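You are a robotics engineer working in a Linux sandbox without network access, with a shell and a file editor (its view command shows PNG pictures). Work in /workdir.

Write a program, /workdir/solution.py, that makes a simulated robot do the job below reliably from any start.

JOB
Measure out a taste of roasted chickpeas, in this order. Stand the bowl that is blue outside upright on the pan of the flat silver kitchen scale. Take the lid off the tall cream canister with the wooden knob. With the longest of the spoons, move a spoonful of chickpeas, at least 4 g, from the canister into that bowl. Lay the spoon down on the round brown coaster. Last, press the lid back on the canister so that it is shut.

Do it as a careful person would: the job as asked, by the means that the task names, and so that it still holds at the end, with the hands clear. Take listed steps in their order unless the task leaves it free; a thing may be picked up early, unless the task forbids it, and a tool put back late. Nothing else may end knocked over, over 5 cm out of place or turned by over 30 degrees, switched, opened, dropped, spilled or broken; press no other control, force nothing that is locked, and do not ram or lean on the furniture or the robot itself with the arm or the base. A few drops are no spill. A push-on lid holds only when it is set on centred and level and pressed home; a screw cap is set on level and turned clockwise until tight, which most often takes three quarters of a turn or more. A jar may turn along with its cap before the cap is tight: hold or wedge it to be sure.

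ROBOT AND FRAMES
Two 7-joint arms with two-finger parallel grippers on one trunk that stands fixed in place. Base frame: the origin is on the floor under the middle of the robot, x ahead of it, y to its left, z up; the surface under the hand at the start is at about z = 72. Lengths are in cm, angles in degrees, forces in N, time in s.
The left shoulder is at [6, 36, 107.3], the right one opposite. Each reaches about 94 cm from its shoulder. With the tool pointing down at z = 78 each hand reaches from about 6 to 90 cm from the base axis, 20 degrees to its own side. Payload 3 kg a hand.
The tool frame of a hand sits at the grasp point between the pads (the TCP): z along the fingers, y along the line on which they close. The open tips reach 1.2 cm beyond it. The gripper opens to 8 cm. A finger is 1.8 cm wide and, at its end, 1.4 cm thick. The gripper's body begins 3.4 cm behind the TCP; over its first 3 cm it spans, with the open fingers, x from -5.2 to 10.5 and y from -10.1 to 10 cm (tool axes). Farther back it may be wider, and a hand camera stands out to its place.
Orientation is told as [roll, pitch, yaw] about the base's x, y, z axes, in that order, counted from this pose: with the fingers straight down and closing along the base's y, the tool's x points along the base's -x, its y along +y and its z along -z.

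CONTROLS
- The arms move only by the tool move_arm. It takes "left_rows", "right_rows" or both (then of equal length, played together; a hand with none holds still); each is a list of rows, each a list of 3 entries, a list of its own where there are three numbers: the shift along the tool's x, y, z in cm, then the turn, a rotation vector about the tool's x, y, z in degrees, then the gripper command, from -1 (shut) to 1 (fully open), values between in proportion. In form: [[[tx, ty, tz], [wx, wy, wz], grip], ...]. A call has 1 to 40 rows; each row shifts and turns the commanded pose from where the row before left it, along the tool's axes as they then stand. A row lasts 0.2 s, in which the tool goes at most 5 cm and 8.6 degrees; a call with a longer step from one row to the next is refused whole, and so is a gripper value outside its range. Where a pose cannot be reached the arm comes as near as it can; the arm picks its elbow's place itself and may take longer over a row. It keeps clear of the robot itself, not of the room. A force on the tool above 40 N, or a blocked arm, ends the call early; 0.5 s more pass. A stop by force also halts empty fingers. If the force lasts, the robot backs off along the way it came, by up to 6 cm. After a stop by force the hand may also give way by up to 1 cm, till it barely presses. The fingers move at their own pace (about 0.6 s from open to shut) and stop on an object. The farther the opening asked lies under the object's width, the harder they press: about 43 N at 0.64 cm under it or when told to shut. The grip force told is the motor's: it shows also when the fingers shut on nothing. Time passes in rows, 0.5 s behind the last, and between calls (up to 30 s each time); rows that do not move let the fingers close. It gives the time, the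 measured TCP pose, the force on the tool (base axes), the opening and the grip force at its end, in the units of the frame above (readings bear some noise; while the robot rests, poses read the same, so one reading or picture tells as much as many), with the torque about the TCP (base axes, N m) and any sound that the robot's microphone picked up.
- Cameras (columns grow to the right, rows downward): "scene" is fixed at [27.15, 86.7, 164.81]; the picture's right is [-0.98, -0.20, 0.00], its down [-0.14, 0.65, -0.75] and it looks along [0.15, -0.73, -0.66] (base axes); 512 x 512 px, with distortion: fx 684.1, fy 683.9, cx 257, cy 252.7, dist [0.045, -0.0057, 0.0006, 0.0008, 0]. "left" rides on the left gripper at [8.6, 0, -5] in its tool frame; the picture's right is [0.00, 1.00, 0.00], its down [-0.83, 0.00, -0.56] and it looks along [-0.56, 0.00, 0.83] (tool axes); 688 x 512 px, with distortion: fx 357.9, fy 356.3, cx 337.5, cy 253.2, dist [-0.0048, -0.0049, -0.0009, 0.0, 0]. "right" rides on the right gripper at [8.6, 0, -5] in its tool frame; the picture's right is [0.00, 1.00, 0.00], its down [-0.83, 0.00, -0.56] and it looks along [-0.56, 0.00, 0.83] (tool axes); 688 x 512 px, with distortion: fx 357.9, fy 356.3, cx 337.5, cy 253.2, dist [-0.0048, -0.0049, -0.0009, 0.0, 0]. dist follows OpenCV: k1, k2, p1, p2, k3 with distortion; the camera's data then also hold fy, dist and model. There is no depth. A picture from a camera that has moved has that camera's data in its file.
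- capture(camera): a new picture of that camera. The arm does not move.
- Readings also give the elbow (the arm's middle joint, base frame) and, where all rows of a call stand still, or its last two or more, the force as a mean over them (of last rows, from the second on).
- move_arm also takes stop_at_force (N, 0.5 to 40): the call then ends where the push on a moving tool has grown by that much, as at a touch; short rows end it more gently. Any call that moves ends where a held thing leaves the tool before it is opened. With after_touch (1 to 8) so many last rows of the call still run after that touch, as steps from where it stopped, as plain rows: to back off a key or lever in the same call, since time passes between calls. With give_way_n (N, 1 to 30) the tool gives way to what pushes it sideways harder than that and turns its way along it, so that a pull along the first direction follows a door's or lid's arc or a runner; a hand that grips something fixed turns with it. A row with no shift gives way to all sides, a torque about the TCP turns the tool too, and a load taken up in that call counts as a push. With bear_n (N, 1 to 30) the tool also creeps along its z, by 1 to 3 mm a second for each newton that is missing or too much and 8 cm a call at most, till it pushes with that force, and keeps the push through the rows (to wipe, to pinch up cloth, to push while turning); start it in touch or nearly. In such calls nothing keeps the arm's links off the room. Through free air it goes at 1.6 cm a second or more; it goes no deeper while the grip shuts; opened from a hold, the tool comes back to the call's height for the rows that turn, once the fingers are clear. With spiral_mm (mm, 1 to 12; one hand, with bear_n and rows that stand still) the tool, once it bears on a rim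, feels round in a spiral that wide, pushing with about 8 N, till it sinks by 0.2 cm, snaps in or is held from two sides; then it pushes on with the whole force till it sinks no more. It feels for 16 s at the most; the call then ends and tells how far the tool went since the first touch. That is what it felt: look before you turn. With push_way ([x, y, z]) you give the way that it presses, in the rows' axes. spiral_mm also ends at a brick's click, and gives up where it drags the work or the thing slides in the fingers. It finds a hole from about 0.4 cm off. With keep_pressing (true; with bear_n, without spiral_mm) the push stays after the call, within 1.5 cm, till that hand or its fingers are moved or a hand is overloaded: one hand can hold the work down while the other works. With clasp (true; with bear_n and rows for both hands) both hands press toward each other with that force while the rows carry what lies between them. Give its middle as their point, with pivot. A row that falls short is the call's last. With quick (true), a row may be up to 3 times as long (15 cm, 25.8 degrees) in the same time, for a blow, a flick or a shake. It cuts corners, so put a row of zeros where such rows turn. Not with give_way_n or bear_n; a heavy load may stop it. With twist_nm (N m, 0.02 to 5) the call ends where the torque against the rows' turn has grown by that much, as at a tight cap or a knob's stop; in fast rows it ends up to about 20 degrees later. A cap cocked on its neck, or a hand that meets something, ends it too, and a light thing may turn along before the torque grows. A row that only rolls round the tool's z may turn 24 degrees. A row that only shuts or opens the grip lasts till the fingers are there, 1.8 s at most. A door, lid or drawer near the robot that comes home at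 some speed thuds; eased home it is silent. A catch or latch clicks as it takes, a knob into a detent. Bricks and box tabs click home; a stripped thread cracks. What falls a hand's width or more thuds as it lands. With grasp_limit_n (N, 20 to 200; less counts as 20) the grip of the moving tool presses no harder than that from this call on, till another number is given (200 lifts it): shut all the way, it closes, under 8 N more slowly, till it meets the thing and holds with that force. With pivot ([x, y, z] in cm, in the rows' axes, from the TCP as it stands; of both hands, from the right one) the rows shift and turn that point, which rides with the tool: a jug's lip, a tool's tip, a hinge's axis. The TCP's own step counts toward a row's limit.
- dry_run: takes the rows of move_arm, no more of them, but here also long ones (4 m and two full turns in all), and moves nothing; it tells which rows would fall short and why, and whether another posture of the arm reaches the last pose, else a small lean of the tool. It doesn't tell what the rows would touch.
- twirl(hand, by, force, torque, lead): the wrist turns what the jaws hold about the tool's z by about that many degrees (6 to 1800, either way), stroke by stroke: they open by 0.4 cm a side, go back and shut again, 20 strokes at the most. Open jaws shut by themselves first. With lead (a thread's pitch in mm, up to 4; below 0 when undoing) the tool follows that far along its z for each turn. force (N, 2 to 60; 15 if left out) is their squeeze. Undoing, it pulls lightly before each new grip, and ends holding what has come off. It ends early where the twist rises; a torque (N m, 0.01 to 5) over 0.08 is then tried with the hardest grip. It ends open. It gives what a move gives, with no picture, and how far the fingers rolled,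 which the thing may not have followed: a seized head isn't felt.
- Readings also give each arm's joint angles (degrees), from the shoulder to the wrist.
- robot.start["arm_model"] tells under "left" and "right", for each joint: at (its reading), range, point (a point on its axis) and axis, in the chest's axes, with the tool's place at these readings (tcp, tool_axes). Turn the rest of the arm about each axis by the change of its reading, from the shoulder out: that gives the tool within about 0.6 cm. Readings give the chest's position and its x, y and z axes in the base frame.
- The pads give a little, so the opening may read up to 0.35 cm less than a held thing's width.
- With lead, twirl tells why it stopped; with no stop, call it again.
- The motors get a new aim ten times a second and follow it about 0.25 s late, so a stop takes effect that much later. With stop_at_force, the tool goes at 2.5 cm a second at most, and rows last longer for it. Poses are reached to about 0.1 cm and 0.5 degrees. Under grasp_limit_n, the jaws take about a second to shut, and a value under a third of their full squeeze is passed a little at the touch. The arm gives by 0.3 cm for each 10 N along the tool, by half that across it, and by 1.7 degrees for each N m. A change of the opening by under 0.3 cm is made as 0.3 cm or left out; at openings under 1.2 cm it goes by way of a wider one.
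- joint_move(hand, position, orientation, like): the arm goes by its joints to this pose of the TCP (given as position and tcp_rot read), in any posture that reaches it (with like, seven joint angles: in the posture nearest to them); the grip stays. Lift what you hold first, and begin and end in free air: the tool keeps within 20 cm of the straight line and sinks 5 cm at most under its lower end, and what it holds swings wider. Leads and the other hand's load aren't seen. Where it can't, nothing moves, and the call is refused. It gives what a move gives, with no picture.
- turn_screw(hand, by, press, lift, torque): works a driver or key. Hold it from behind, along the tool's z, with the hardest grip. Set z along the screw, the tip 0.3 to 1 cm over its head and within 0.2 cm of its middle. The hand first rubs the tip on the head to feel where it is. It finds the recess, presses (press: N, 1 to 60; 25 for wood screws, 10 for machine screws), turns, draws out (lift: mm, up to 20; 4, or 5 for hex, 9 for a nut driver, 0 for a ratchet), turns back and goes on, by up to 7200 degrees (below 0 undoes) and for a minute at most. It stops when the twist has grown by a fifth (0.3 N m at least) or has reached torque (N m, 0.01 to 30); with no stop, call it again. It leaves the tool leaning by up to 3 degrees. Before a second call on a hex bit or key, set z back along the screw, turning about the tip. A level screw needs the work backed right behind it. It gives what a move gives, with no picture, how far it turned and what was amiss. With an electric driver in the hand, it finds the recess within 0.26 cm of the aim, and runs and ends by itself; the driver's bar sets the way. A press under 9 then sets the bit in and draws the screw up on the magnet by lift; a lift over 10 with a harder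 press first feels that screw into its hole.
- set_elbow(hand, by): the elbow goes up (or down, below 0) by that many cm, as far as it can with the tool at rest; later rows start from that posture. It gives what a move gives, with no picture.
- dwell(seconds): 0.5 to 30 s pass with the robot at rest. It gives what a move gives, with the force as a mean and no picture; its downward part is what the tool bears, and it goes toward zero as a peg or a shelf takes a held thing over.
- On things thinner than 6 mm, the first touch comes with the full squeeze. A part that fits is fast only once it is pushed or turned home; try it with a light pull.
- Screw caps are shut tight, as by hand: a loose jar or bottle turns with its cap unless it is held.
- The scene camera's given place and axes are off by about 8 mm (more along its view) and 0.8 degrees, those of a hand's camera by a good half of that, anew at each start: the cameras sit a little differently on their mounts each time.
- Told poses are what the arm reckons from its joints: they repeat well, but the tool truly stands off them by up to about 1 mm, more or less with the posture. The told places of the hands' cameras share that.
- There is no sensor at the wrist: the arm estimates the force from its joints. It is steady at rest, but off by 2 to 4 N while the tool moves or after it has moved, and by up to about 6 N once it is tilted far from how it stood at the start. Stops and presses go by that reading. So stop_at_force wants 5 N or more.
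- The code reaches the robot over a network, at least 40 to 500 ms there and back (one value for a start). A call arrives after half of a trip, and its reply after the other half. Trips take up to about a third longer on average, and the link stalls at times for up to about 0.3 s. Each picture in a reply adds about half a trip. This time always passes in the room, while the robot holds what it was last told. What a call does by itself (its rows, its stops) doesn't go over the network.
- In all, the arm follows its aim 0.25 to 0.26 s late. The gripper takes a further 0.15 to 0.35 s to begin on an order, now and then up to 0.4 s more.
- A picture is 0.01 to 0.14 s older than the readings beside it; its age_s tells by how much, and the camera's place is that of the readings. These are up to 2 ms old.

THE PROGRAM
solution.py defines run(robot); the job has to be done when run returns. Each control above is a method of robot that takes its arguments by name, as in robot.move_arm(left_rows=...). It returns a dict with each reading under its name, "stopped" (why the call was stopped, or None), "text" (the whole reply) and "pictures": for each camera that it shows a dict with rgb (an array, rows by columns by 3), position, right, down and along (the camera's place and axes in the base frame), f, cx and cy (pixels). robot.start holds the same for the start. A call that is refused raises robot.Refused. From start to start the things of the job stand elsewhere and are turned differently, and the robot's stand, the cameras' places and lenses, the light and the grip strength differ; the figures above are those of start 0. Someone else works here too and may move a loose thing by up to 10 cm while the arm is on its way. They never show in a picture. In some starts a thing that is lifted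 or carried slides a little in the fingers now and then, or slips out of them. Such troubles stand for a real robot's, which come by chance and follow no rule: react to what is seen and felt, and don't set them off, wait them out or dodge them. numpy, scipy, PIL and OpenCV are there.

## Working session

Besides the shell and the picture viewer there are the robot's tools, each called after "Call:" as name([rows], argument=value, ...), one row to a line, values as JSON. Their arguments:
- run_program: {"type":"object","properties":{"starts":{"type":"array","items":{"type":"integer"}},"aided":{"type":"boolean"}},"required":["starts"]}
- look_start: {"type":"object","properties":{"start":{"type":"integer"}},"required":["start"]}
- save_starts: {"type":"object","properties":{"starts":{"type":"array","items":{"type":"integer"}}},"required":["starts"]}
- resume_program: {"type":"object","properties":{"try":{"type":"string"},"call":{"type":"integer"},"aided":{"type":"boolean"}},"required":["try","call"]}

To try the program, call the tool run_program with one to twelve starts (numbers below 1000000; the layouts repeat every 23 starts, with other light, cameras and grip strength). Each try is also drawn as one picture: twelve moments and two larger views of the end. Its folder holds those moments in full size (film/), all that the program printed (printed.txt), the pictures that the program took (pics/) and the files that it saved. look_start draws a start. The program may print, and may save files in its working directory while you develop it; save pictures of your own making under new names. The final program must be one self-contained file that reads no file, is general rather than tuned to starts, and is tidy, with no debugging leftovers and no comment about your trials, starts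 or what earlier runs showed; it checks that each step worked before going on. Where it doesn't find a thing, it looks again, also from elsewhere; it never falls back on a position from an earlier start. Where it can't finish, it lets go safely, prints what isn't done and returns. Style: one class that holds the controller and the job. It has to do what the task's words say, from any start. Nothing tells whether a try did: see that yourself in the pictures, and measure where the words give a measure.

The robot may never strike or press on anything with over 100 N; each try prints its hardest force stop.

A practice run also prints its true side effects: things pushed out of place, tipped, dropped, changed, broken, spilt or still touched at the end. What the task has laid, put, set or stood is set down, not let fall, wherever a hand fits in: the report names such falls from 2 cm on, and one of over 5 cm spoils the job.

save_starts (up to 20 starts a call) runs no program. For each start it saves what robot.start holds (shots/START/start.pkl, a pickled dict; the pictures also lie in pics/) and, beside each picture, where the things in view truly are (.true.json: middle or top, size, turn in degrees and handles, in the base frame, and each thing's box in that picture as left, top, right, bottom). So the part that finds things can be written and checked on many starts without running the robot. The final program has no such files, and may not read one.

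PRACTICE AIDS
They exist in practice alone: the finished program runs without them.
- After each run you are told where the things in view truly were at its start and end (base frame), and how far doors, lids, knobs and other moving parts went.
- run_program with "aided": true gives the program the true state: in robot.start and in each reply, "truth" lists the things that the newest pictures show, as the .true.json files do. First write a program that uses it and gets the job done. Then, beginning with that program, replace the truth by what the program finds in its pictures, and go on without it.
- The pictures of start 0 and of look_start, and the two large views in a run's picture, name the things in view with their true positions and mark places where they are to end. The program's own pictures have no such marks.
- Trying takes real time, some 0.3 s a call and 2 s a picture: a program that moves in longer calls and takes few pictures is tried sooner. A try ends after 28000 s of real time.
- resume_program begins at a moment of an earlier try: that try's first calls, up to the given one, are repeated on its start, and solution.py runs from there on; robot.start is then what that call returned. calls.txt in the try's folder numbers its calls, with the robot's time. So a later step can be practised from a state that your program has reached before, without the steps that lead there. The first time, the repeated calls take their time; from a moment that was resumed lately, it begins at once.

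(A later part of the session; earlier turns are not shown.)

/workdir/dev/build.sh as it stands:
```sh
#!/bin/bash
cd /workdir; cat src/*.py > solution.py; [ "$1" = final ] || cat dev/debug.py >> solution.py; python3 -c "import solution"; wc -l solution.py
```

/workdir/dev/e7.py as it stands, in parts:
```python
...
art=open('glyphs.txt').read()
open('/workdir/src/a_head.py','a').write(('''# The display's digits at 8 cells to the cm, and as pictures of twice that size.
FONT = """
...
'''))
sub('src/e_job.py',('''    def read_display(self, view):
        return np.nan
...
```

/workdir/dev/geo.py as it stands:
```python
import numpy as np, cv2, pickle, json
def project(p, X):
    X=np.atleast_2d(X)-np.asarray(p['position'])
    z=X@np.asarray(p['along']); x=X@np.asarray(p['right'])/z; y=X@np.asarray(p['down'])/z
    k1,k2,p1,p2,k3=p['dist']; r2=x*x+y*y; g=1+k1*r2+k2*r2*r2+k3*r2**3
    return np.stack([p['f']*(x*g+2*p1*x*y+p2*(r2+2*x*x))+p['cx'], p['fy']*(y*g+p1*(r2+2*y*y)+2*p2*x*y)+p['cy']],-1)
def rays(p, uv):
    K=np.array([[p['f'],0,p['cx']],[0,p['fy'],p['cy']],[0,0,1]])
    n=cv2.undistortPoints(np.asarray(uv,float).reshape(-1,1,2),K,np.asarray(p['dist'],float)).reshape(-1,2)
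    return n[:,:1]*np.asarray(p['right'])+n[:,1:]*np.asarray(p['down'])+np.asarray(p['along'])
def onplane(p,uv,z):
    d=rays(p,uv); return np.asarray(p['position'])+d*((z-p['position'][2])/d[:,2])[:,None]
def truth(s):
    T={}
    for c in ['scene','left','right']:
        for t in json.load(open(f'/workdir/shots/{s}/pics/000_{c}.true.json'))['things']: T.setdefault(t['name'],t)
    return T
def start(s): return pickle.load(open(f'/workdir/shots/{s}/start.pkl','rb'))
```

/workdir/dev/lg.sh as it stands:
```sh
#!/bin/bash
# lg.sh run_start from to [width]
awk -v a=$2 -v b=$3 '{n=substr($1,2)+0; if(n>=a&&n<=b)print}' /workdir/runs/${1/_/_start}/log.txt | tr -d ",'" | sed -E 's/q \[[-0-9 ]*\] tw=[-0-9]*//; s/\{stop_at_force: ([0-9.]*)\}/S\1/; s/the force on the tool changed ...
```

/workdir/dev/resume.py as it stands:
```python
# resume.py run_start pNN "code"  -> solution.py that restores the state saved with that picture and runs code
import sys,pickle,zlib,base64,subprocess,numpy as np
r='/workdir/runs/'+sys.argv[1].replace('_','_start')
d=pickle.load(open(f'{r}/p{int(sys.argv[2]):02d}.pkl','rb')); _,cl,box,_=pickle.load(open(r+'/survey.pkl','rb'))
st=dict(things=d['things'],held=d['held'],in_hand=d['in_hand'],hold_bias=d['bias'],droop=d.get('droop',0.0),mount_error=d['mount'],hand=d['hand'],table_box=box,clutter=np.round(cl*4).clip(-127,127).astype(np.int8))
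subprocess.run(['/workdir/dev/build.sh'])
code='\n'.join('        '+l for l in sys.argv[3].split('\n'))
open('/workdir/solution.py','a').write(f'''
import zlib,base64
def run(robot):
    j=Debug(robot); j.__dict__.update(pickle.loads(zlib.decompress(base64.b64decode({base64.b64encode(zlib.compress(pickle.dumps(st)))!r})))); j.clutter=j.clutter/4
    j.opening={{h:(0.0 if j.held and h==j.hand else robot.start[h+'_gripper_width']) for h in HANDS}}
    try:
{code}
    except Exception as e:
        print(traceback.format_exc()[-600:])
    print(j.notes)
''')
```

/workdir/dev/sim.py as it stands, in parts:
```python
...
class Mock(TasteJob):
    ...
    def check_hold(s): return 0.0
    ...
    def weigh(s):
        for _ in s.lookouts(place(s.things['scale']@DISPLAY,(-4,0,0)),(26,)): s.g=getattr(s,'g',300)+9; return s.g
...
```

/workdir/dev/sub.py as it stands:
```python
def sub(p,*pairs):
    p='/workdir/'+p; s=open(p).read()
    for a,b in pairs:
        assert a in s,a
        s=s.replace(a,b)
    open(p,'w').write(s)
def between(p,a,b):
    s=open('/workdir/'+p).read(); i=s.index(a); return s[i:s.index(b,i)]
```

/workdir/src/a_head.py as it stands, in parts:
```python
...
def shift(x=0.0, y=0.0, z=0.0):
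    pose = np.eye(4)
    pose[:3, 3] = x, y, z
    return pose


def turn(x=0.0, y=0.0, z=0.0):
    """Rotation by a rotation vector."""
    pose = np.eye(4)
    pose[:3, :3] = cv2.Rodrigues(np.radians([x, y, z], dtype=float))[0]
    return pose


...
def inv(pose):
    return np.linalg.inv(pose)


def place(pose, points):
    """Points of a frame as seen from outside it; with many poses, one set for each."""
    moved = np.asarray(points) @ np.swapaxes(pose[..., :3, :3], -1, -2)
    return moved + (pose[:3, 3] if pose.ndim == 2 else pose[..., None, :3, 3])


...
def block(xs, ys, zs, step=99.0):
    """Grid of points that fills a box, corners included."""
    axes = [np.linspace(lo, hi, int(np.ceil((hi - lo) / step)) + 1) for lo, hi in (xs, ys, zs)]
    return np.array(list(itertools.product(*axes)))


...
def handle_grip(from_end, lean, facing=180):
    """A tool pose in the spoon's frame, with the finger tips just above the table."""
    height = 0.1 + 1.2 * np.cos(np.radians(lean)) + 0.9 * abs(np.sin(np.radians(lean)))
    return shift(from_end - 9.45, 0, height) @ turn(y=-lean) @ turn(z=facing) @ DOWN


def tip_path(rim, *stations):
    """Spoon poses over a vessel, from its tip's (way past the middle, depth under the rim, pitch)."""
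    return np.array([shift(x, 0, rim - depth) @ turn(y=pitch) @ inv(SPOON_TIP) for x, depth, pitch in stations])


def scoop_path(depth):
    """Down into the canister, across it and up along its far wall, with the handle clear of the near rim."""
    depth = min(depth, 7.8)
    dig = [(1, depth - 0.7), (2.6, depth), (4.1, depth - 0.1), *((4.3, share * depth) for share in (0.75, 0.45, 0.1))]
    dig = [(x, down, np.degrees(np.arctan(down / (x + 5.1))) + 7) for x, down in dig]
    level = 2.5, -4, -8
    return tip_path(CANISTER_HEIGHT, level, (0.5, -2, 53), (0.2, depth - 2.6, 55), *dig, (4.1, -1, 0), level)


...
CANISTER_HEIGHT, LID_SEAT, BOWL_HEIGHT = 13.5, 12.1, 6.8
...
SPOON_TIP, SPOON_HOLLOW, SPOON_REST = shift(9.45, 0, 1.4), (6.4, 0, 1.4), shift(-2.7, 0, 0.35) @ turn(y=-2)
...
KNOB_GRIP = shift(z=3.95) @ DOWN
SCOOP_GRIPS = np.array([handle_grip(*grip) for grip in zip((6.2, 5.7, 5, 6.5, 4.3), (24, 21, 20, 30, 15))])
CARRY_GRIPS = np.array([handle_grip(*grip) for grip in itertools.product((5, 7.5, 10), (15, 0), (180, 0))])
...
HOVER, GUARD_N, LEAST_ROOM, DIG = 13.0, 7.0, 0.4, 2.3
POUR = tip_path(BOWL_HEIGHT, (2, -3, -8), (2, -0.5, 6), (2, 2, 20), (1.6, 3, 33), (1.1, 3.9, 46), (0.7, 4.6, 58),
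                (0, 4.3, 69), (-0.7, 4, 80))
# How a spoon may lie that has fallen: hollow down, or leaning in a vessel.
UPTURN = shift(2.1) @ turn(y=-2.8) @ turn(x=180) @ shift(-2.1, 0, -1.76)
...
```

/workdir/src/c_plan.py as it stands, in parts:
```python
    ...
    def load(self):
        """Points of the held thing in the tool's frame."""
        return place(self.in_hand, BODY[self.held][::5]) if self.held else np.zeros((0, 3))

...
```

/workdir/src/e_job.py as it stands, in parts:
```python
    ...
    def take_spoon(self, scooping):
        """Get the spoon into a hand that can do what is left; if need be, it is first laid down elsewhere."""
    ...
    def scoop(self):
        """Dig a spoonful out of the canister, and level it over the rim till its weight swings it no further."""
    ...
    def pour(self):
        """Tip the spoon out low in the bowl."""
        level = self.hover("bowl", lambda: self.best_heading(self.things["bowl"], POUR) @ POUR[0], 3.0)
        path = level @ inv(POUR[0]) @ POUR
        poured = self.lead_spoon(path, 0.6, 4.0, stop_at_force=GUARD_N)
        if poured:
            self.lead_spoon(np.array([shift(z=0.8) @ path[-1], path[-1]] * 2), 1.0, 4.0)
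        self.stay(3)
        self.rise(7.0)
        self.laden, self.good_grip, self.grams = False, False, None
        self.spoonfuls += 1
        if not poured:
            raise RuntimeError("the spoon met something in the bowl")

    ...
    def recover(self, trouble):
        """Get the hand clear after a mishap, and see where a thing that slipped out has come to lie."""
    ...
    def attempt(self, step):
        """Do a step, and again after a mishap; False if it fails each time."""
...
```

```bash
cd /workdir; python3 - <<'EOF'
import pickle,glob,numpy as np,collections
for r in sorted(glob.glob('/workdir/runs/033_*'))+sorted(glob.glob('/workdir/runs/025_*'))+sorted(glob.glob('/workdir/runs/015_*')):
    out=collections.defaultdict(list)
    for f in sorted(glob.glob(r+'/p*.pkl')):
        d=pickle.load(open(f,'rb'))
        if d['held']: out[d['held']+d['hand'][0]].append(d['read'][d['hand']+'_gripper_force'])
    log=open(r+'/log.txt').read()
    print(r[-12:],{k:round(float(np.median(v)),1) for k,v in out.items()},'slips',[x for x in ('bowl','lid','spoon') for _ in range(log.count('ERROR the '+x+' slipped'))])
EOF
```

```text
033_start126 {'bowll': 32.6, 'lidl': 31.9, 'spoonl': 31.6} slips []
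033_start134 {'bowll': 33.0, 'lidl': 32.8, 'spoonl': 33.0} slips ['bowl']
033_start135 {'bowll': 26.1, 'lidl': 26.9, 'spoonr': 27.2} slips ['bowl', 'spoon']
033_start136 {'bowll': 24.8, 'lidl': 25.1, 'spoonr': 25.1, 'lidr': 24.5} slips ['bowl']
033_start137 {'bowll': 37.3, 'lidl': 37.0, 'spoonl': 37.1} slips ['bowl', 'bowl']
033_start138 {'bowlr': 20.2, 'lidr': 19.9, 'spoonr': 20.1, 'spoonl': 20.2} slips ['bowl', 'spoon']
033_start139 {'bowll': 39.2, 'lidl': 39.2, 'spoonl': 39.4, 'lidr': 38.8} slips ['bowl']
033_start140 {'bowll': 44.8, 'lidl': 45.0, 'spoonr': 45.0, 'spoonl': 44.5} slips ['spoon']
033_start141 {'bowll': 21.6, 'lidl': 21.1, 'spoonl': 21.0} slips ['lid', 'spoon']
033_start142 {'bowlr': 20.2, 'lidr': 20.0, 'spoonr': 20.1} slips []
033_start143 {'bowll': 23.0, 'lidl': 23.0, 'spoonr': 23.2, 'lidr': 23.6} slips ['spoon', 'spoon']
033_start144 {'bowll': 34.2, 'lidl': 34.0, 'spoonr': 34.0, 'spoonl': 34.6} slips []
025_start110 {'bowlr': 32.1, 'lidr': 32.1, 'spoonr': 32.2} slips []
025_start111 {'bowll': 31.6, 'lidl': 32.1, 'spoonl': 32.0} slips []
025_start112 {'bowll': 33.0, 'lidl': 32.8, 'spoonr': 33.3} slips []
025_start113 {'bowll': 22.7, 'lidl': 23.4, 'spoonr': 22.9} slips ['spoon']
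025_start114 {'bowll': 30.2, 'lidl': 30.3, 'spoonl': 30.1} slips ['bowl']
025_start115 {'bowlr': 28.6, 'lidr': 27.9, 'spoonr': 28.3} slips ['bowl']
025_start116 {'bowll': 24.1, 'lidl': 23.9, 'spoonl': 23.7} slips []
025_start117 {'bowll': 20.7, 'lidl': 21.1, 'spoonr': 20.9, 'spoonl': 21.1} slips []
025_start118 {'bowll': 39.0, 'lidl': 38.5, 'spoonl': 39.0} slips ['spoon', 'spoon', 'spoon']
025_start119 {'bowlr': 29.9, 'lidr': 30.0, 'spoonr': 29.9} slips ['bowl', 'bowl']
025_start120 {'bowll': 40.2, 'lidl': 40.2, 'spoonr': 40.2, 'lidr': 39.6} slips []
025_start121 {'bowll': 38.3, 'lidl': 38.2, 'spoonr': 38.0, 'spoonl': 37.8} slips []
/015_start48 {'bowll': 26.7, 'lidl': 27.0, 'spoonl': 26.9} slips []
/015_start50 {'bowll': 24.1, 'lidr': 24.0, 'spoonr': 24.1} slips ['bowl', 'spoon']
/015_start60 {'bowll': 28.3, 'lidl': 27.6, 'spoonl': 28.2, 'spoonr': 28.2, 'lidr': 28.2} slips []
/015_start63 {'bowll': 36.6, 'lidr': 36.2, 'spoonr': 35.9} slips []
/015_start66 {'bowll': 19.9, 'lidl': 19.8, 'spoonr': 19.9, 'spoonl': 20.0} slips ['bowl', 'spoon']
/015_start67 {'bowll': 33.2, 'lidl': 33.1, 'spoonr': 33.0, 'lidr': 32.8} slips []
/015_start68 {'bowll': 32.0, 'lidl': 32.0, 'spoonl': 32.0, 'lidr': 31.8} slips ['spoon']
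/015_start69 {'bowlr': 38.4, 'lidr': 38.1, 'spoonr': 37.9} slips []
```

```bash
cd /workdir/dev; ./build.sh final; cat > t47.py <<'EOF'
from vt import *
def dense(path,n=6):
    out=[]
    for a,b in zip(path,path[1:]):
        ta,tb=place(a,SPOON_TIP[:3,3]),place(b,SPOON_TIP[:3,3]); pa,pb=(np.degrees(np.arctan2(p[0,2],p[0,0])) for p in (a,b))
        for s in np.linspace(0,1,n): out.append(shift(*(ta*(1-s)+tb*s))@turn(y=pa*(1-s)+pb*s)@inv(SPOON_TIP))
    return np.array(out)
FING=np.vstack([block((-0.9,0.9),(0.4,1.8),(-1.5,1.2),0.3),block((-1.2,1.2),(0,3.3),(-3.4,-2),0.6)])
BOD=np.vstack([block((-2.8,2.8),(0,10.2),(-10.4,-3.4),0.8),block((-5.2,-5.2),(0,3),(-7,-3.4),0.8)])
CAM=block((2.8,10.5),(0,1.7),(-7,-3.4),0.4)
def gap(P,prof):
    r=np.hypot(P[...,0],P[...,1]); z=P[...,2]
    return np.min([np.hypot(r-a,z-b).min(-1) for a,b in prof],0)
can=[(5.2,z) for z in np.arange(8,13.6,0.25)]; bowl=[(7.55,6.8),(7.3,5.6),(6.8,4.2)]
def sp(depth,off):
    dig = [(1, depth - 0.7), (2.6, depth), (4.1, depth - 0.1), *((4.3, share * depth) for share in (0.75, 0.45, 0.1))]
    dig = [(x, down, np.degrees(np.arctan(down / (x + 5.1))) + o) for (x, down),o in zip(dig,off)]
    level = 2.5, -4, -8
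    return tip_path(CANISTER_HEIGHT, level, (0.5, -2, 53), (0.2, depth - 2.6, 55), *dig, (4.1, -2, 0), level)
P2=tip_path(BOWL_HEIGHT, (2, -4, -8), (2.5, -1.5, 6), (3, 1.2, 20), (2.6, 2.8, 33), (1.8, 3.7, 46), (1, 4, 58),(0, 3.6, 69), (-0.7, 3, 80))
if __name__=='__main__':
  for f,l in ((6.2,24),(7,26),(7.5,24),(7.5,30),(8,24),(8,30),(8,35),(8.5,32)):
    g=handle_grip(f,l); print((f,l))
    for off in ((7,)*6,(7,8,10,11,12,13),(9,10,12,13,14,15)):
        T=dense(sp(7.3,off))@g
        print('   ',off,*[f"{n} {gap(place(T,M),can).reshape(-1,6).min(1).round(1).clip(0,3)}" for n,M in(('fing',FING),('cam',CAM))],'bod',gap(place(T,BOD),can).min().round(1))
    T=dense(P2)@g; print('    pour',*[f"{n} {gap(place(T,M),bowl).reshape(-1,6).min(1).round(1).clip(0,3)}" for n,M in(('fing',FING),('cam',CAM),('bod',BOD))])
EOF
python3 t47.py
```

```text
1421 solution.py
(6.2, 24)
    (7, 7, 7, 7, 7, 7) fing [3.  3.  2.5 1.1 0.6 0.6 1.  1.6 2.  2.5] cam [3.  3.  1.5 1.  1.  1.6 3.  3.  3.  3. ] bod 4.1
    (7, 8, 10, 11, 12, 13) fing [3.  3.  2.5 1.3 1.2 1.2 1.6 2.2 2.5 2.5] cam [3.  3.  1.5 1.  1.  1.7 3.  3.  3.  3. ] bod 4.3
    (9, 10, 12, 13, 14, 15) fing [3.  3.  2.6 1.5 1.5 1.6 2.  2.5 2.5 2.5] cam [3.  3.  1.3 1.1 1.1 1.8 3.  3.  3.  3. ] bod 4.5
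    pour fing [2.5 2.2 2.2 2.9 3.  3.  3. ] cam [3. 3. 3. 3. 3. 3. 3.] bod [3. 3. 3. 3. 3. 3. 3.]
(7, 26)
    (7, 7, 7, 7, 7, 7) fing [3.  3.  1.7 0.6 0.3 0.3 0.6 1.  1.3 2. ] cam [3.  3.  1.2 1.  1.1 1.6 3.  3.  3.  3. ] bod 3.7
    (7, 8, 10, 11, 12, 13) fing [3.  3.  1.7 0.8 0.8 0.9 1.3 1.8 2.  2. ] cam [3.  3.  1.2 1.  1.1 1.7 3.  3.  3.  3. ] bod 3.9
    (9, 10, 12, 13, 14, 15) fing [3.  3.  1.9 1.1 1.1 1.2 1.6 2.1 2.  2. ] cam [3.  3.  1.  1.  1.1 1.8 3.  3.  3.  3. ] bod 4.0
    pour fing [2.1 1.9 1.9 2.6 3.  3.  3. ] cam [3.  3.  3.  3.  3.  3.  2.5] bod [3. 3. 3. 3. 3. 3. 3.]
(7.5, 24)
    (7, 7, 7, 7, 7, 7) fing [3.  3.  1.3 0.4 0.1 0.1 0.4 0.7 0.9 1.6] cam [3.  2.3 0.4 0.4 0.5 1.1 2.7 3.  3.  3. ] bod 3.2
    (7, 8, 10, 11, 12, 13) fing [3.  3.  1.3 0.6 0.6 0.7 1.1 1.5 1.6 1.6] cam [3.  2.3 0.4 0.4 0.5 1.2 2.7 3.  3.  3. ] bod 3.4
    (9, 10, 12, 13, 14, 15) fing [3.  3.  1.5 0.9 0.9 1.  1.4 1.8 1.6 1.6] cam [3.  2.3 0.4 0.4 0.6 1.2 2.7 3.  3.  3. ] bod 3.5
    pour fing [1.9 1.7 1.7 2.4 3.  3.  3. ] cam [3.  3.  3.  3.  3.  2.5 1.9] bod [3. 3. 3. 3. 3. 3. 3.]
(7.5, 30)
    (7, 7, 7, 7, 7, 7) fing [3.  3.  1.3 0.4 0.1 0.1 0.4 0.8 1.  1.8] cam [3.  3.  1.6 1.5 1.5 2.  3.  3.  3.  3. ] bod 3.6
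    (7, 8, 10, 11, 12, 13) fing [3.  3.  1.3 0.6 0.6 0.6 1.1 1.6 1.8 1.8] cam [3.  3.  1.6 1.5 1.5 2.1 3.  3.  3.  3. ] bod 3.8
    (9, 10, 12, 13, 14, 15) fing [3.  3.  1.5 0.9 0.9 1.  1.4 1.9 1.8 1.8] cam [3.  3.  1.5 1.5 1.5 2.1 3.  3.  3.  3. ] bod 3.9
    pour fing [1.9 1.7 1.7 2.4 3.  3.  3. ] cam [3.  3.  3.  3.  3.  3.  2.4] bod [3. 3. 3. 3. 3. 3. 3.]
(8, 24)
    (7, 7, 7, 7, 7, 7) fing [2.7 2.9 0.9 0.2 0.  0.  0.2 0.5 0.6 1.4] cam [3.  1.8 0.2 0.2 0.3 0.9 2.5 3.  3.  3. ] bod 2.8
    (7, 8, 10, 11, 12, 13) fing [2.7 2.9 0.9 0.4 0.4 0.5 0.9 1.3 1.4 1.4] cam [3.  1.8 0.2 0.2 0.3 1.  2.5 3.  3.  3. ] bod 3.0
    (9, 10, 12, 13, 14, 15) fing [2.7 2.9 1.1 0.7 0.7 0.9 1.2 1.6 1.4 1.4] cam [3.  1.8 0.2 0.2 0.3 1.  2.5 3.  3.  3. ] bod 3.1
    pour fing [1.7 1.5 1.5 2.2 3.  3.  3. ] cam [3.  3.  3.  3.  2.6 2.  1.4] bod [3. 3. 3. 3. 3. 3. 3.]
(8, 30)
    (7, 7, 7, 7, 7, 7) fing [2.8 2.9 0.9 0.2 0.  0.  0.2 0.5 0.7 1.5] cam [3.  3.  1.3 1.3 1.3 1.8 3.  3.  3.  3. ] bod 3.2
    (7, 8, 10, 11, 12, 13) fing [2.8 2.9 0.9 0.4 0.4 0.5 0.8 1.3 1.5 1.5] cam [3.  3.  1.3 1.3 1.3 1.8 3.  3.  3.  3. ] bod 3.4
    (9, 10, 12, 13, 14, 15) fing [2.8 2.9 1.1 0.7 0.7 0.9 1.2 1.7 1.5 1.5] cam [3.  3.  1.2 1.2 1.3 1.9 3.  3.  3.  3. ] bod 3.5
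    pour fing [1.7 1.4 1.4 2.1 3.  3.  3. ] cam [3.  3.  3.  3.  3.  2.8 2. ] bod [3. 3. 3. 3. 3. 3. 3.]
(8, 35)
    (7, 7, 7, 7, 7, 7) fing [2.9 2.9 0.9 0.2 0.1 0.  0.1 0.5 0.8 1.5] cam [3.  3.  2.2 2.1 2.1 2.5 3.  3.  3.  3. ] bod 3.5
    (7, 8, 10, 11, 12, 13) fing [2.9 2.9 0.9 0.4 0.3 0.5 0.8 1.3 1.5 1.5] cam [3.  3.  2.2 2.1 2.1 2.6 3.  3.  3.  3. ] bod 3.7
    (9, 10, 12, 13, 14, 15) fing [2.9 2.9 1.2 0.7 0.7 0.9 1.1 1.6 1.5 1.5] cam [3.  3.  2.1 2.1 2.1 2.6 3.  3.  3.  3. ] bod 3.9
    pour fing [1.6 1.3 1.3 2.1 3.  3.  3. ] cam [3.  3.  3.  3.  3.  3.  2.7] bod [3. 3. 3. 3. 3. 3. 3.]
(8.5, 32)
    (7, 7, 7, 7, 7, 7) fing [2.6 2.5 0.6 0.  0.  0.1 0.  0.3 0.5 1.3] cam [3.  3.  1.4 1.3 1.3 1.8 3.  3.  3.  3. ] bod 3.0
    (7, 8, 10, 11, 12, 13) fing [2.6 2.5 0.6 0.1 0.1 0.6 0.6 1.1 1.3 1.3] cam [3.  3.  1.4 1.3 1.3 1.9 3.  3.  3.  3. ] bod 3.2
    (9, 10, 12, 13, 14, 15) fing [2.6 2.5 0.9 0.4 0.4 0.9 1.  1.4 1.3 1.3] cam [3.  3.  1.3 1.3 1.3 1.9 3.  3.  3.  3. ] bod 3.3
    pour fing [1.4 1.2 1.2 1.9 3.  3.  3. ] cam [3.  3.  3.  3.  3.  2.6 1.8] bod [3. 3. 3. 3. 3. 3. 3.]
```

```bash
cd /workdir/dev; python3 - <<'EOF'
from sub import *
sub('src/a_head.py',("np.arctan(down / (x + 5.1))) + 7)","np.arctan(down / (x + 5.1))) + 12)"),
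("(0.5, -2, 53), (0.2, depth - 2.6, 55), *dig, (4.1, -1, 0), level)","(0.5, -2, 55), (0.2, depth - 2.6, 58), *dig, (4.1, -2, 0), level)"),
(between('src/a_head.py','POUR = tip_path','# How a spoon may lie'),"""POUR = tip_path(BOWL_HEIGHT, (2, -4, -8), (2.5, -1.2, 6), (3, 1.5, 20), (2.6, 3, 33), (1.8, 3.9, 46), (1, 4.3, 58),
                (0, 4, 69), (-0.7, 3.4, 80))
"""),
("zip((6.2, 5.7, 5, 6.5, 4.3), (24, 21, 20, 30, 15))","zip((8, 7.3, 8, 6.5, 5), (29, 25, 35, 22, 17))"))
sub('src/e_job.py',("* self.things[\"bowl\"]","* self.things[\"bowl\"]")) if 0 else None
sub('src/e_job.py',("POUR) @ POUR[0], 3.0)","POUR) @ POUR[0], 2.0)"))
EOF
./build.sh final; python3 sim.py 2>&1 | grep -v '^Done' | cut -c1-200
cat > griptest.sh <<'EOF'
#!/bin/bash
# griptest.sh run_start pNN fill "grips"
python3 /workdir/dev/resume.py $1 $2 "j.fill=$3; j.empty_grams=last=333
for g in [$4]:
    SCOOP_GRIPS[:]=handle_grip(*g); j.spoonfuls=0
    try:
        j.take_spoon(True); w=j.reading[j.hand+'_gripper_width']; d0=j.droop
        j.scoop(); d1=j.droop; j.pour(); d2=j.droop; x=j.weigh(); j.check_hold()
        print(g,j.hand,w,np.round([d0,d1,d2,j.droop]),'g',x-last,'p',j.n,flush=True); last=x
    except RuntimeError as e:
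        print(g,e,flush=True); j.attempt(lambda: j.recover(str(e)))"
EOF
./griptest.sh 033_142 21 4.6 "(8,29),(8,29),(7.3,25),(8,35),(8,29),(7.3,25),(8,29)"
```

```text
1421 solution.py
0 r:bowl7.9 h-15/4.8 r:lid1.3 put(42,15)c7.0 r:spoon1.8(s8.0 b29) h-60/6.9 h-60/0.6 h-15/2.3 r:lid5.0 h0/8.5 | 198s cpu1 arm0.2 hi3.6 roll61
1 l:bowl5.2 h-105/5.1 l:lid1.3 put(53,18)c6.4 l:spoon3.0(s8.0 b29) h45/6.2 h30/0.6 h45/3.3 r:lid7.2 h-15/8.1 | 197s cpu1 arm1.7 hi3.6 roll49
2 l:bowl5.0 h-75/7.1 l:lid1.3 put(64,15)c7.9 r:spoon6.3(s8.0 b29) h-60/5.7 h-60/0.6 put(50,-2)c4.9 l:spoon1.9(s8.0 b29) h15/3.9 l:lid4.9 h-15/5.6 | 231s cpu2 arm1.0 hi3.6 roll55
3 l:bowl5.2 h-90/5.7 l:lid1.3 put(69,20)c8.4 l:spoon2.6(s8.0 b29) h45/5.2 h30/0.6 h0/2.1 l:lid5.2 h15/7.2 | 200s cpu1 arm1.7 hi3.6 roll48
4 r:bowl6.9 h-15/5.7 r:lid1.3 put(63,7)c7.1 r:spoon0.4(s8.0 b29) h-60/2.8 h-75/0.6 put(44,-1)c7.6 l:spoon3.4(s8.0 b29) h0/2.8 r:lid5.8 h15/4.3 | 238s cpu1 arm1.0 hi3.6 roll55
5 l:bowl4.7 h-90/5.7 l:lid1.3 put(37,22)c5.6 l:spoon2.1(s8.0 b29) h60/7.5 h45/0.6 h15/3.1 r:lid5.7 h-30/6.9 | 201s cpu1 arm0.0 hi3.6 roll60
6 l:bowl5.6 h90/4.6 l:lid1.3 put(64,14)c6.5 r:spoon0.6(s7.3 b25) h-60/6.5 h-75/0.7 put(48,2)c6.5 l:spoon5.1(s8.0 b29) h15/3.2 l:lid5.1 h-15/6.7 | 235s cpu1 arm1.0 hi3.6 roll61
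7 l:bowl5.1 h-75/5.1 l:lid1.3 put(63,16)c8.8 l:spoon6.4(s8.0 b29) h45/6.4 h30/0.6 h0/2.8 l:lid4.4 h30/7.7 | 193s cpu1 arm1.5 hi3.6 roll49
8 l:bowl4.1 h30/6.6 l:lid1.3 put(69,-3)c7.9 l:spoon1.6(s8.0 b29) h75/5.5 h45/0.6 h75/3.0 l:lid5.2 h15/5.6 | 195s cpu1 arm1.7 hi3.6 roll60
9 l:bowl5.9 h-90/5.6 l:lid1.3 put(55,8)c5.1 r:spoon1.5(s8.0 b29) h-75/7.3 h-60/0.6 h15/3.0 r:lid5.8 h-15/7.5 | 193s cpu1 arm1.3 hi3.6 roll56
10 l:bowl4.6 h-105/5.6 l:lid1.3 put(62,14)c6.2 l:spoon5.7(s8.0 b29) h60/6.3 h45/0.6 h15/3.9 l:lid4.7 h15/7.5 | 196s cpu2 arm1.6 hi3.6 roll60
11 l:bowl4.6 h30/6.9 l:lid1.3 put(67,-8)c6.9 l:spoon3.7(s8.0 b29) h75/6.8 h45/0.6 h-75/0.9 l:lid3.9 h-75/6.6 | 199s cpu2 arm1.5 hi3.6 roll60
12 l:bowl4.7 h-60/5.6 l:lid1.3 put(61,15)c7.7 l:spoon3.7(s8.0 b29) h45/7.0 h45/0.6 h-75/1.8 l:lid3.8 h15/7.1 | 196s cpu1 arm1.2 hi3.6 roll60
13 l:bowl5.8 h60/6.0 l:lid1.3 put(54,9)c9.5 r:spoon1.4(s8.0 b29) h-60/3.9 h-75/0.6 h-15/1.8 r:lid5.5 h-15/5.5 | 197s cpu1 arm0.1 hi3.6 roll56
14 l:bowl5.2 h-90/6.0 l:lid1.3 put(56,7)c8.4 l:spoon1.8(s10.0 b0) put(36,12)c5.9 r:spoon5.1(s8.0 b29) h-60/6.1 h-60/0.6 h-15/2.8 r:lid5.8 h-15/6.2 | 220s cpu2 arm0.0 hi3.6 roll54
15 l:bowl5.2 h-75/5.1 l:lid1.3 put(45,16)c8.3 r:spoon1.8(s8.0 b29) h-60/8.2 h-60/0.6 h-15/2.3 r:lid5.7 h-30/8.4 | 195s cpu1 arm1.5 hi3.6 roll55
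16 l:bowl4.8 h-105/5.6 l:lid1.3 put(65,14)c7.1 l:spoon3.0(s8.0 b29) h60/6.5 h45/0.6 h0/2.3 l:lid4.9 h-15/7.7 | 187s cpu1 arm1.6 hi3.6 roll60
17 l:bowl6.5 h60/6.5 r:lid1.3 put(74,-20)c3.0 r:spoon4.8(s8.0 b29) h-60/4.7 h-60/0.6 h-15/5.1 r:lid3.0 h45/6.0 | 201s cpu1 arm1.7 hi3.6 roll61
18 r:bowl6.9 h-30/4.8 r:lid1.3 put(56,11)c3.4 r:spoon2.5(s8.0 b29) h-60/7.7 h-60/0.6 h90/3.0 l:lid3.8 h0/8.0 | 201s cpu1 arm1.7 hi3.6 roll61
19 l:bowl3.5 h-15/6.9 l:lid1.3 put(57,15)c5.4 l:spoon0.4(s8.0 b29) h60/7.4 h30/0.6 h30/2.0 l:lid3.7 h0/7.2 | 194s cpu1 arm1.7 hi3.6 roll49
20 l:bowl3.9 h-45/3.6 l:lid1.3 put(68,9)c8.7 r:spoon3.9(s8.0 b29) h-75/6.7 h-60/0.6 h90/0.9 l:lid6.1 h15/6.9 | 207s cpu1 arm1.1 hi3.6 roll61
21 l:bowl4.6 h30/5.9 l:lid1.3 put(56,-6)c3.2 r:spoon4.9(s8.0 b29) h-60/8.2 h-60/0.6 h-30/4.9 r:lid3.6 h0/8.6 | 198s cpu1 arm1.4 hi3.6 roll60
22 l:bowl5.0 h-105/5.6 l:lid1.3 put(60,15)c7.5 l:spoon4.1(s8.0 b29) h45/5.5 h45/0.6 h-75/2.1 l:lid4.3 h0/6.9 | 196s cpu1 arm1.7 hi3.6 roll60
1506 solution.py
```

Call:
resume_program(try="033_start142", call=67, aided=true)

```text
start 142: the program ran to its end; ended at 678 s after 316 calls; force stops 0; side effects: dessert spoon is still touched; picture: runs/038_start142/film.png
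truly, at the start (base frame, cm): rinsing bowl middle [51.8, 9.2, 75.4], turned -4.0 degrees; kitchen scale pan top [55.8, -26.0, 73.8], turned -90.0 degrees; chickpea canister middle [78.2, -12.6, 78.7], turned 170.0 degrees; spoon middle [50.6, -9.4, 72.9], turned 22.0 degrees; coaster middle [86.9, 9.1, 72.3], turned 16.0 degrees; kitchen scale tare button middle [45.4, -31.5, 73.9], slid to -0.0 (shut 0.0, open 0.2); kitchen scale middle [54.0, -26.0, 72.9], turned -90.0 degrees; mug middle [76.4, 33.2, 84.4], turned -114.0 degrees; mug middle [83.3, 32.5, 84.4], turned -128.0 degrees; paper napkin middle [77.5, 44.9, 81.2], its own corners [[70.7, 51.6, 83.7], [70.4, 38.0, 83.4], [85.4, 38.1, 80.8], [85.4, 51.7, 80.8]], 100% lying open; paper napkin middle [77.5, 44.9, 81.0], its own corners [[70.7, 51.7, 83.5], [70.4, 38.1, 83.2], [85.4, 38.2, 80.7], [85.4, 51.8, 80.7]], 98% lying open; paper napkin middle [77.5, 44.9, 80.9], its own corners [[70.6, 51.6, 83.3], [70.4, 38.1, 83.1], [85.4, 38.1, 80.6], [85.4, 51.7, 80.6]], 100% lying open; paper napkin middle [77.5, 44.9, 80.8], its own corners [[70.6, 51.7, 83.2], [70.4, 38.1, 82.9], [85.4, 38.2, 80.5], [85.4, 51.8, 80.5]], 97% lying open; saucer middle [72.5, -35.5, 72.9], turned -90.0 degrees; lid middle [78.2, -12.6, 86.3], turned 170.0 degrees; tea cup middle [92.2, 33.1, 83.6], turned -97.0 degrees
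truly, at the end (base frame, cm): rinsing bowl middle [55.7, -27.5, 77.2], turned -19.0 degrees; kitchen scale pan top [55.8, -26.0, 73.8], turned -90.0 degrees; chickpea canister middle [77.9, -12.4, 78.7], turned 170.0 degrees; spoon middle [36.5, -29.8, 89.1], turned 120.0 degrees; coaster middle [86.9, 9.1, 72.3], turned 16.0 degrees; kitchen scale tare button middle [45.4, -31.5, 73.9], slid to -0.0 (shut 0.0, open 0.2); kitchen scale middle [54.0, -26.0, 72.9], turned -90.0 degrees; saucer middle [72.5, -35.5, 72.9], turned -90.0 degrees; lid middle [51.6, 6.8, 74.2], turned -160.0 degrees
truly, parts that move: kitchen scale tare button slides from 0 (shut) to 2 (open) mm: -0 at the start, -0 to -0 on the way, -0 at the end
(8, 29) right 0.78 [-0. -3. -3. -3.] g 10.0 p 11
(8, 29) right 0.78 [0. 0. 0. 0.] g 9.0 p 25
(7.3, 25) right 0.84 [-0.  1.  1. -0.] g 5.0 p 39
(8, 35) right 0.78 [ 0.  0. -0. -0.] g 6.0 p 52
(8, 29) right 0.78 [ 0.  0.  0. -0.] g 5.0 p 67
(7.3, 25) right 0.84 [-0.  0.  0. -2.] g 4.0 p 81
(8, 29) right 0.78 [2. 8. 8. 9.] g 4.0 p 96
[343.0, 352.0, 357.0, 363.0, 368.0, 372.0, 376.0]
```

```bash
cd /workdir; diff -q /tmp/src_032 src; grep -n "SCOOP_GRIPS =\|^POUR" -A1 src/a_head.py; grep -E "hold.*spoon|look.*(bowl|canister)" runs/038_start142/log.txt | tr -d "'," | cut -c1-130 | head -24; grep -c "FORCE\|force on the tool" runs/038_start142/log.txt; grep -E "stop_at_force': (10|7.0)" runs/038_start142/log.txt | grep -c "force on the tool"; dev/lg.sh 037_141 212 232 170
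```

```text
Files /tmp/src_032/a_head.py and src/a_head.py differ
Files /tmp/src_032/b_motion.py and src/b_motion.py differ
Files /tmp/src_032/c_plan.py and src/c_plan.py differ
Files /tmp/src_032/e_job.py and src/e_job.py differ
210:SCOOP_GRIPS = np.array([handle_grip(*grip) for grip in zip((8, 7.3, 8, 6.5, 5), (29, 25, 35, 22, 17))])
211-CARRY_GRIPS = np.array([handle_grip(*grip) for grip in itertools.product((5, 7.5, 10), (15, 0), (180, 0))])
--
221:POUR = tip_path(BOWL_HEIGHT, (2, -4, -8), (2.5, -1.2, 6), (3, 1.5, 20), (2.6, 3, 33), (1.8, 3.9, 46), (1, 4.3, 58),
222-                (0, 4, 69), (-0.7, 3.4, 80))
[11 112s] hold p04 spoon [0.75/129 0.81/137] [ 0.  0. -0.] [ 0. -0. -0.] err=[0.16 -0.52 -0.02] tilt=0/7 yaw=1
[14 119s] hold p05 spoon [0.65/106 0.85/143] [0.03 0.09 0.06] [-0.   0.   0.1] err=[-0.47 -0.19 -0.13] tilt=8/11 yaw=2
[15 119s] look p06 canister True [0.96/229] moved=0.43 err=[-0.37 -0.1 0.05] tilt=0/0
[21 137s] hold p07 spoon [0.62/101 0.79/135] [-0.03 -0.    0.09] [-0.  -2.6  0.1] err=[-0.49 -0.28 -0.11] tilt=6/9 yaw=2
[25 146s] hold p08 spoon [0.81/147 0.86/153] [0. 0. 0.] [-0. -0.  0.] err=[-0.49 -0.24 -0.08] tilt=8/10 yaw=2
[26 146s] look p09 bowl True [0.91/205] moved=0.08 err=[-0.28 -0.16 0.0] tilt=0/0
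[35 162s] hold p11 spoon [0.75/134 0.80/146] [0. 0. 0.] [-0. -0.  0.] err=[-0.54 0.15 -0.06] tilt=11/14 yaw=2
[37 168s] hold p12 spoon [0.81/146 0.85/151] [0. 0. 0.] [-0. -0.  0.] err=[-0.34 -0.56 -0.08] tilt=2/7 yaw=2
[58 200s] hold p18 spoon [0.84/143 0.84/143] [-0.  0.  0.] [0. 0. 0.] err=[-0.31 -0.43 0.03] tilt=0/5 yaw=2
[61 205s] hold p19 spoon [0.85/143 0.84/143] [-0.  0.  0.] [0. 0. 0.] err=[-0.5 -0.22 -0.07] tilt=8/10 yaw=2
[62 205s] look p20 canister True [0.95/232] moved=0.03 err=[-0.37 -0.12 0.05] tilt=0/0
[68 223s] hold p21 spoon [0.74/121 0.84/81] [-0.  0.  0.] [0. 0. 0.] err=[-0.54 -0.2 -0.01] tilt=8/9 yaw=2
[72 232s] hold p22 spoon [0.74/121 0.80/136] [-0.  0.  0.] [0. 0. 0.] err=[-0.45 -0.23 0.02] tilt=8/9 yaw=2
[73 232s] look p23 bowl True [0.99/217] moved=0.04 err=[-0.24 -0.17 0.0] tilt=0/0
[82 248s] hold p25 spoon [0.71/115 0.74/131] [-0.  0.  0.] [0. 0. 0.] err=[-0.42 0.17 0.12] tilt=9/11 yaw=2
[84 254s] hold p26 spoon [0.80/134 0.83/143] [-0.  0.  0.] [0. 0. 0.] err=[-0.21 -0.41 0.25] tilt=0/5 yaw=2
[105 284s] hold p32 spoon [0.82/128 0.82/128] [ 0. -0.  0.] [ 0. -0. -0.] err=[-0.14 -0.27 0.06] tilt=0/5 yaw=0
[108 289s] hold p33 spoon [0.81/128 0.89/139] [-0.01 -0.08  0.07] [-0.   0.7  0.6] err=[-0.21 -0.11 -0.04] tilt=9/9 yaw=-0
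[109 289s] look p34 canister True [0.96/196] moved=0.10 err=[-0.31 -0.05 0.05] tilt=0/0
[115 307s] hold p35 spoon [0.83/129 0.88/137] [0. 0. 0.] [ 0. -0.  0.] err=[-0.25 -0.08 -0.11] tilt=8/9 yaw=-1
[119 316s] hold p36 spoon [0.69/107 0.87/135] [-0.    0.01  0.09] [ 0.   0.  -0.6] err=[-0.2 -0.19 -0.15] tilt=8/8 yaw=-1
[120 316s] look p37 bowl True [0.96/191] moved=0.06 err=[-0.19 -0.14 0.0] tilt=0/0
[129 332s] hold p39 spoon [0.78/122 0.90/141] [ 0.23 -0.06  0.04] [-0.  -1.1  0.6] err=[-0.2 -0.11 -0.16] tilt=6/8 yaw=-1
[131 338s] hold p40 spoon [0.88/138 0.85/134] [0. 0. 0.] [ 0. -0. -0.] err=[0.07 -0.26 -0.01] tilt=0/4 yaw=-1
17
0
[212 350s] mv l 16 [45.48 -9.7 96.11] d=14.81/41.2 F [0.2 0.8 0.3] w 0.0 row 5 (left hand): the held thing left the tool; the commanded pose is
[212 350s] ERROR the spoon slipped out of the fingers [serve:1323 enough_served:1318 weigh:977 lookouts:929 travel:394 go:337 move:333 play:307 send:1456 send:297]
[212 350s] RECOVER 
[213 352s] mv l 3 [45.47 -9.71 96.11] d=0.01/0.1 F [-0.3 0.7 0.4] w 2.59 
[214 354s] mv l 6 [45.47 -9.69 104.08] d=0.04/0.0 F [0.1 0.1 -1.6] w 2.59 
[215 354s] look p63 spoon False [0.00/9 0.52/16 0.53/30 0.57/34] moved=0.00 err=[0.22 7.73 -4.8] tilt=0/152 yaw=0
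[217 360s] mv l 7 [39.95 -5.86 95.97] d=0.08/0.4 F [1.4 -0.9 0.9] w 2.59 
[218 360s] look p64 spoon False [0.00/12 0.39/59 0.45/65 0.76/29] moved=0.00 err=[0.22 7.73 -4.8] tilt=0/152 yaw=0
[220 371s] mv l 23 [48.69 -15.11 99.91] d=0.11/0.3 F [-0.4 1.4 -1.4] w 2.59 
[221 371s] look p65 spoon False [0.00/3 0.39/52 0.56/82 0.80/44] moved=0.00 err=[0.22 7.73 -4.8] tilt=0/152 yaw=0
[223 377s] mv l 3 [50.0 -13.91 104.05] d=0.10/0.2 F [-0.8 0.8 -0.4] w 2.59 
[224 377s] look p66 spoon True [0.00/4 0.40/50 0.41/53 0.80/40] moved=8.12 err=[-1.56 -0.2 -4.8] tilt=0/152 yaw=2
[226 384s] mv l 7 [38.74 -22.16 92.08] d=0.14/0.3 F [-0.1 1.6 0.7] w 2.59 
[227 384s] look p67 scale True [0.96/102] moved=0.30 err=[0.06 0.19 0.0] tilt=0/0
[227 384s] display p67 nan
[229 390s] mv l 25 [34.15 -10.15 90.14] d=0.07/0.4 F [0.8 0.1 0.1] w 2.59 
[230 390s] look p68 scale True [0.62/65 0.62/65 0.00/19 0.00/18] moved=0.27 err=[0.08 -0.07 0.0] tilt=0/0
[230 390s] display p68 387.0
[230 390s] STEP rest_spoon
[230 390s] DRAG left [-7.5 0. 1.4] [-0. -6.]
[231 398s] mv l 26 [35.61 -18.23 88.21] d=0.09/0.2 F [0.7 0.2 -0.2] w 0.0 
[232 403s] mv l 21 S7.0 [35.66 -18.1 78.14] d=0.08/0.1 F [0.0 0.5 0.7] w 0.0 
```

```bash
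cd /workdir/dev; cat vt.py | head -40; python3 - <<'EOF'
import pickle,cv2,numpy as np
ims=[]
for n in (63,64,65,66):
    d=pickle.load(open(f'/workdir/runs/037_start141/p{n}.pkl','rb')); ims.append(cv2.resize(np.ascontiguousarray(d['pic']['rgb'][...,::-1]),(516,384)))
    print([t for t in d['truth'] if t['name'] in('spoon','rinsing bowl')])
cv2.imwrite('z.png',np.vstack([np.hstack(ims[:2]),np.hstack(ims[2:])]))
EOF
```

```text
import sys,time,pickle,json,glob,os
exec(''.join(open(f).read() for f in sorted(glob.glob('/workdir/src/*.py'))))
from geo import truth,start
class Fake:
    Refused=KeyError
    def __init__(s,n): s.start=start(n%23)
def V(n=0): return TasteJob(Fake(n))
NAMES={'bowl':'rinsing bowl','scale':'kitchen scale pan','coaster':'coaster','canister':'chickpea canister','lid':'lid','spoon':'spoon'}
def tpose(T,name):
    t=T[NAMES[name]]
    if name=='scale': return shift(t['top'][0]-1.8,t['top'][1],72)
    return shift(t['centre'][0],t['centre'][1],72 if name in('canister','bowl') and t['centre'][2]-t['size'][2]/2<72.1 else t['centre'][2]-t['size'][2]/2)@turn(z=t['yaw'] if name=='spoon' else 0)
def load(v,f):
    d=pickle.load(open(f,'rb')); p=d['pic']
    h=d.get('hand') or min(HANDS,key=lambda h:np.linalg.norm(np.array(d['read'][h+'_position'])-p['position']))
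    v.reading=d['read']; v.robot.capture=lambda camera:{'pictures':{h:p}}; v.hand=h
    if 'things' in d: v.things=dict(d['things']); v.held=d['held']; v.mount_error=d['mount']
    return v.snap(h),{t['name']:t for t in (d['truth'] or [])}
def draw(v,view,items,k=1):
    im=cv2.resize(view['picture']['rgb'][...,::-1],None,fx=k,fy=k,interpolation=cv2.INTER_CUBIC)
    for c in cv2.findContours(view['hidden'],cv2.RETR_LIST,cv2.CHAIN_APPROX_SIMPLE)[0]: cv2.polylines(im,[c*k],True,(255,0,255),1)
    for name,pose in items:
        for pts,_ in v.outline(lambda p:v.project(view,place(pose,p)),name,4.0):
            for u in v.project(view,place(pose,pts)): cv2.circle(im,tuple(np.round((u+0.5)*k-0.5).astype(int)),0 if k<3 else 1,(0,255,0),-1)
    return im
def crop(v,view,name,pose,size=300):
    u=v.project(view,place(pose,np.vstack([p[0] for p in SHAPES[name]]))); c=(u.min(0)+u.max(0))/2; w=(u.max(0)-u.min(0)).max()*1.12
    k=size/w; M=np.array([[k,0,size/2-k*c[0]],[0,k,size/2-k*c[1]]])
    im=cv2.warpAffine(view['picture']['rgb'][...,::-1].copy(),M,(size,size),flags=cv2.INTER_CUBIC)
    for pts,_ in v.outline(lambda p:v.project(view,place(pose,p)),name,8/k):
        for p in v.project(view,place(pose,pts)): cv2.circle(im,tuple(np.round(M@[*p,1]).astype(int)),0,(0,255,0),-1)
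    return im
def mosaic(ims,cols,out):
    ims=ims+[ims[0]*0]*(-len(ims)%cols)
    cv2.imwrite(out,np.vstack([np.hstack(ims[i:i+cols]) for i in range(0,len(ims),cols)]))
[{'name': 'rinsing bowl', 'centre': [49.5, -17.2, 77.2], 'size': [15.0, 14.8, 6.8], 'yaw': 133.0, 'tilt': 0, 'foot_top_z': [73.8, 80.6]}, {'name': 'spoon', 'centre': [44.7, -17.6, 79.5], 'size': [18.9, 3.9, 1.8], 'yaw': 1.0, 'tilt': 152, 'foot_top_z': [74.4, 84.7], 'handles': [[42.4, -17.7, 80.8]]}]
[{'name': 'rinsing bowl', 'centre': [49.5, -17.2, 77.2], 'size': [15.0, 14.8, 6.8], 'yaw': 133.0, 'tilt': 0, 'foot_top_z': [73.8, 80.6]}, {'name': 'spoon', 'centre': [44.7, -17.6, 79.5], 'size': [18.9, 3.9, 1.8], 'yaw': 1.0, 'tilt': 152, 'foot_top_z': [74.4, 84.7], 'handles': [[42.4, -17.7, 80.8]]}]
[{'name': 'rinsing bowl', 'centre': [49.5, -17.2, 77.2], 'size': [15.0, 14.8, 6.8], 'yaw': 133.0, 'tilt': 0, 'foot_top_z': [73.8, 80.6]}, {'name': 'spoon', 'centre': [44.7, -17.6, 79.5], 'size': [18.9, 3.9, 1.8], 'yaw': 1.0, 'tilt': 152, 'foot_top_z': [74.4, 84.7], 'handles': [[42.4, -17.7, 80.8]]}]
[{'name': 'rinsing bowl', 'centre': [49.5, -17.2, 77.2], 'size': [15.0, 14.8, 6.8], 'yaw': 133.0, 'tilt': 0, 'foot_top_z': [73.8, 80.6]}, {'name': 'spoon', 'centre': [44.7, -17.6, 79.5], 'size': [18.9, 3.9, 1.8], 'yaw': 1.0, 'tilt': 152, 'foot_top_z': [74.4, 84.7], 'handles': [[42.4, -17.7, 80.8]]}]
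```

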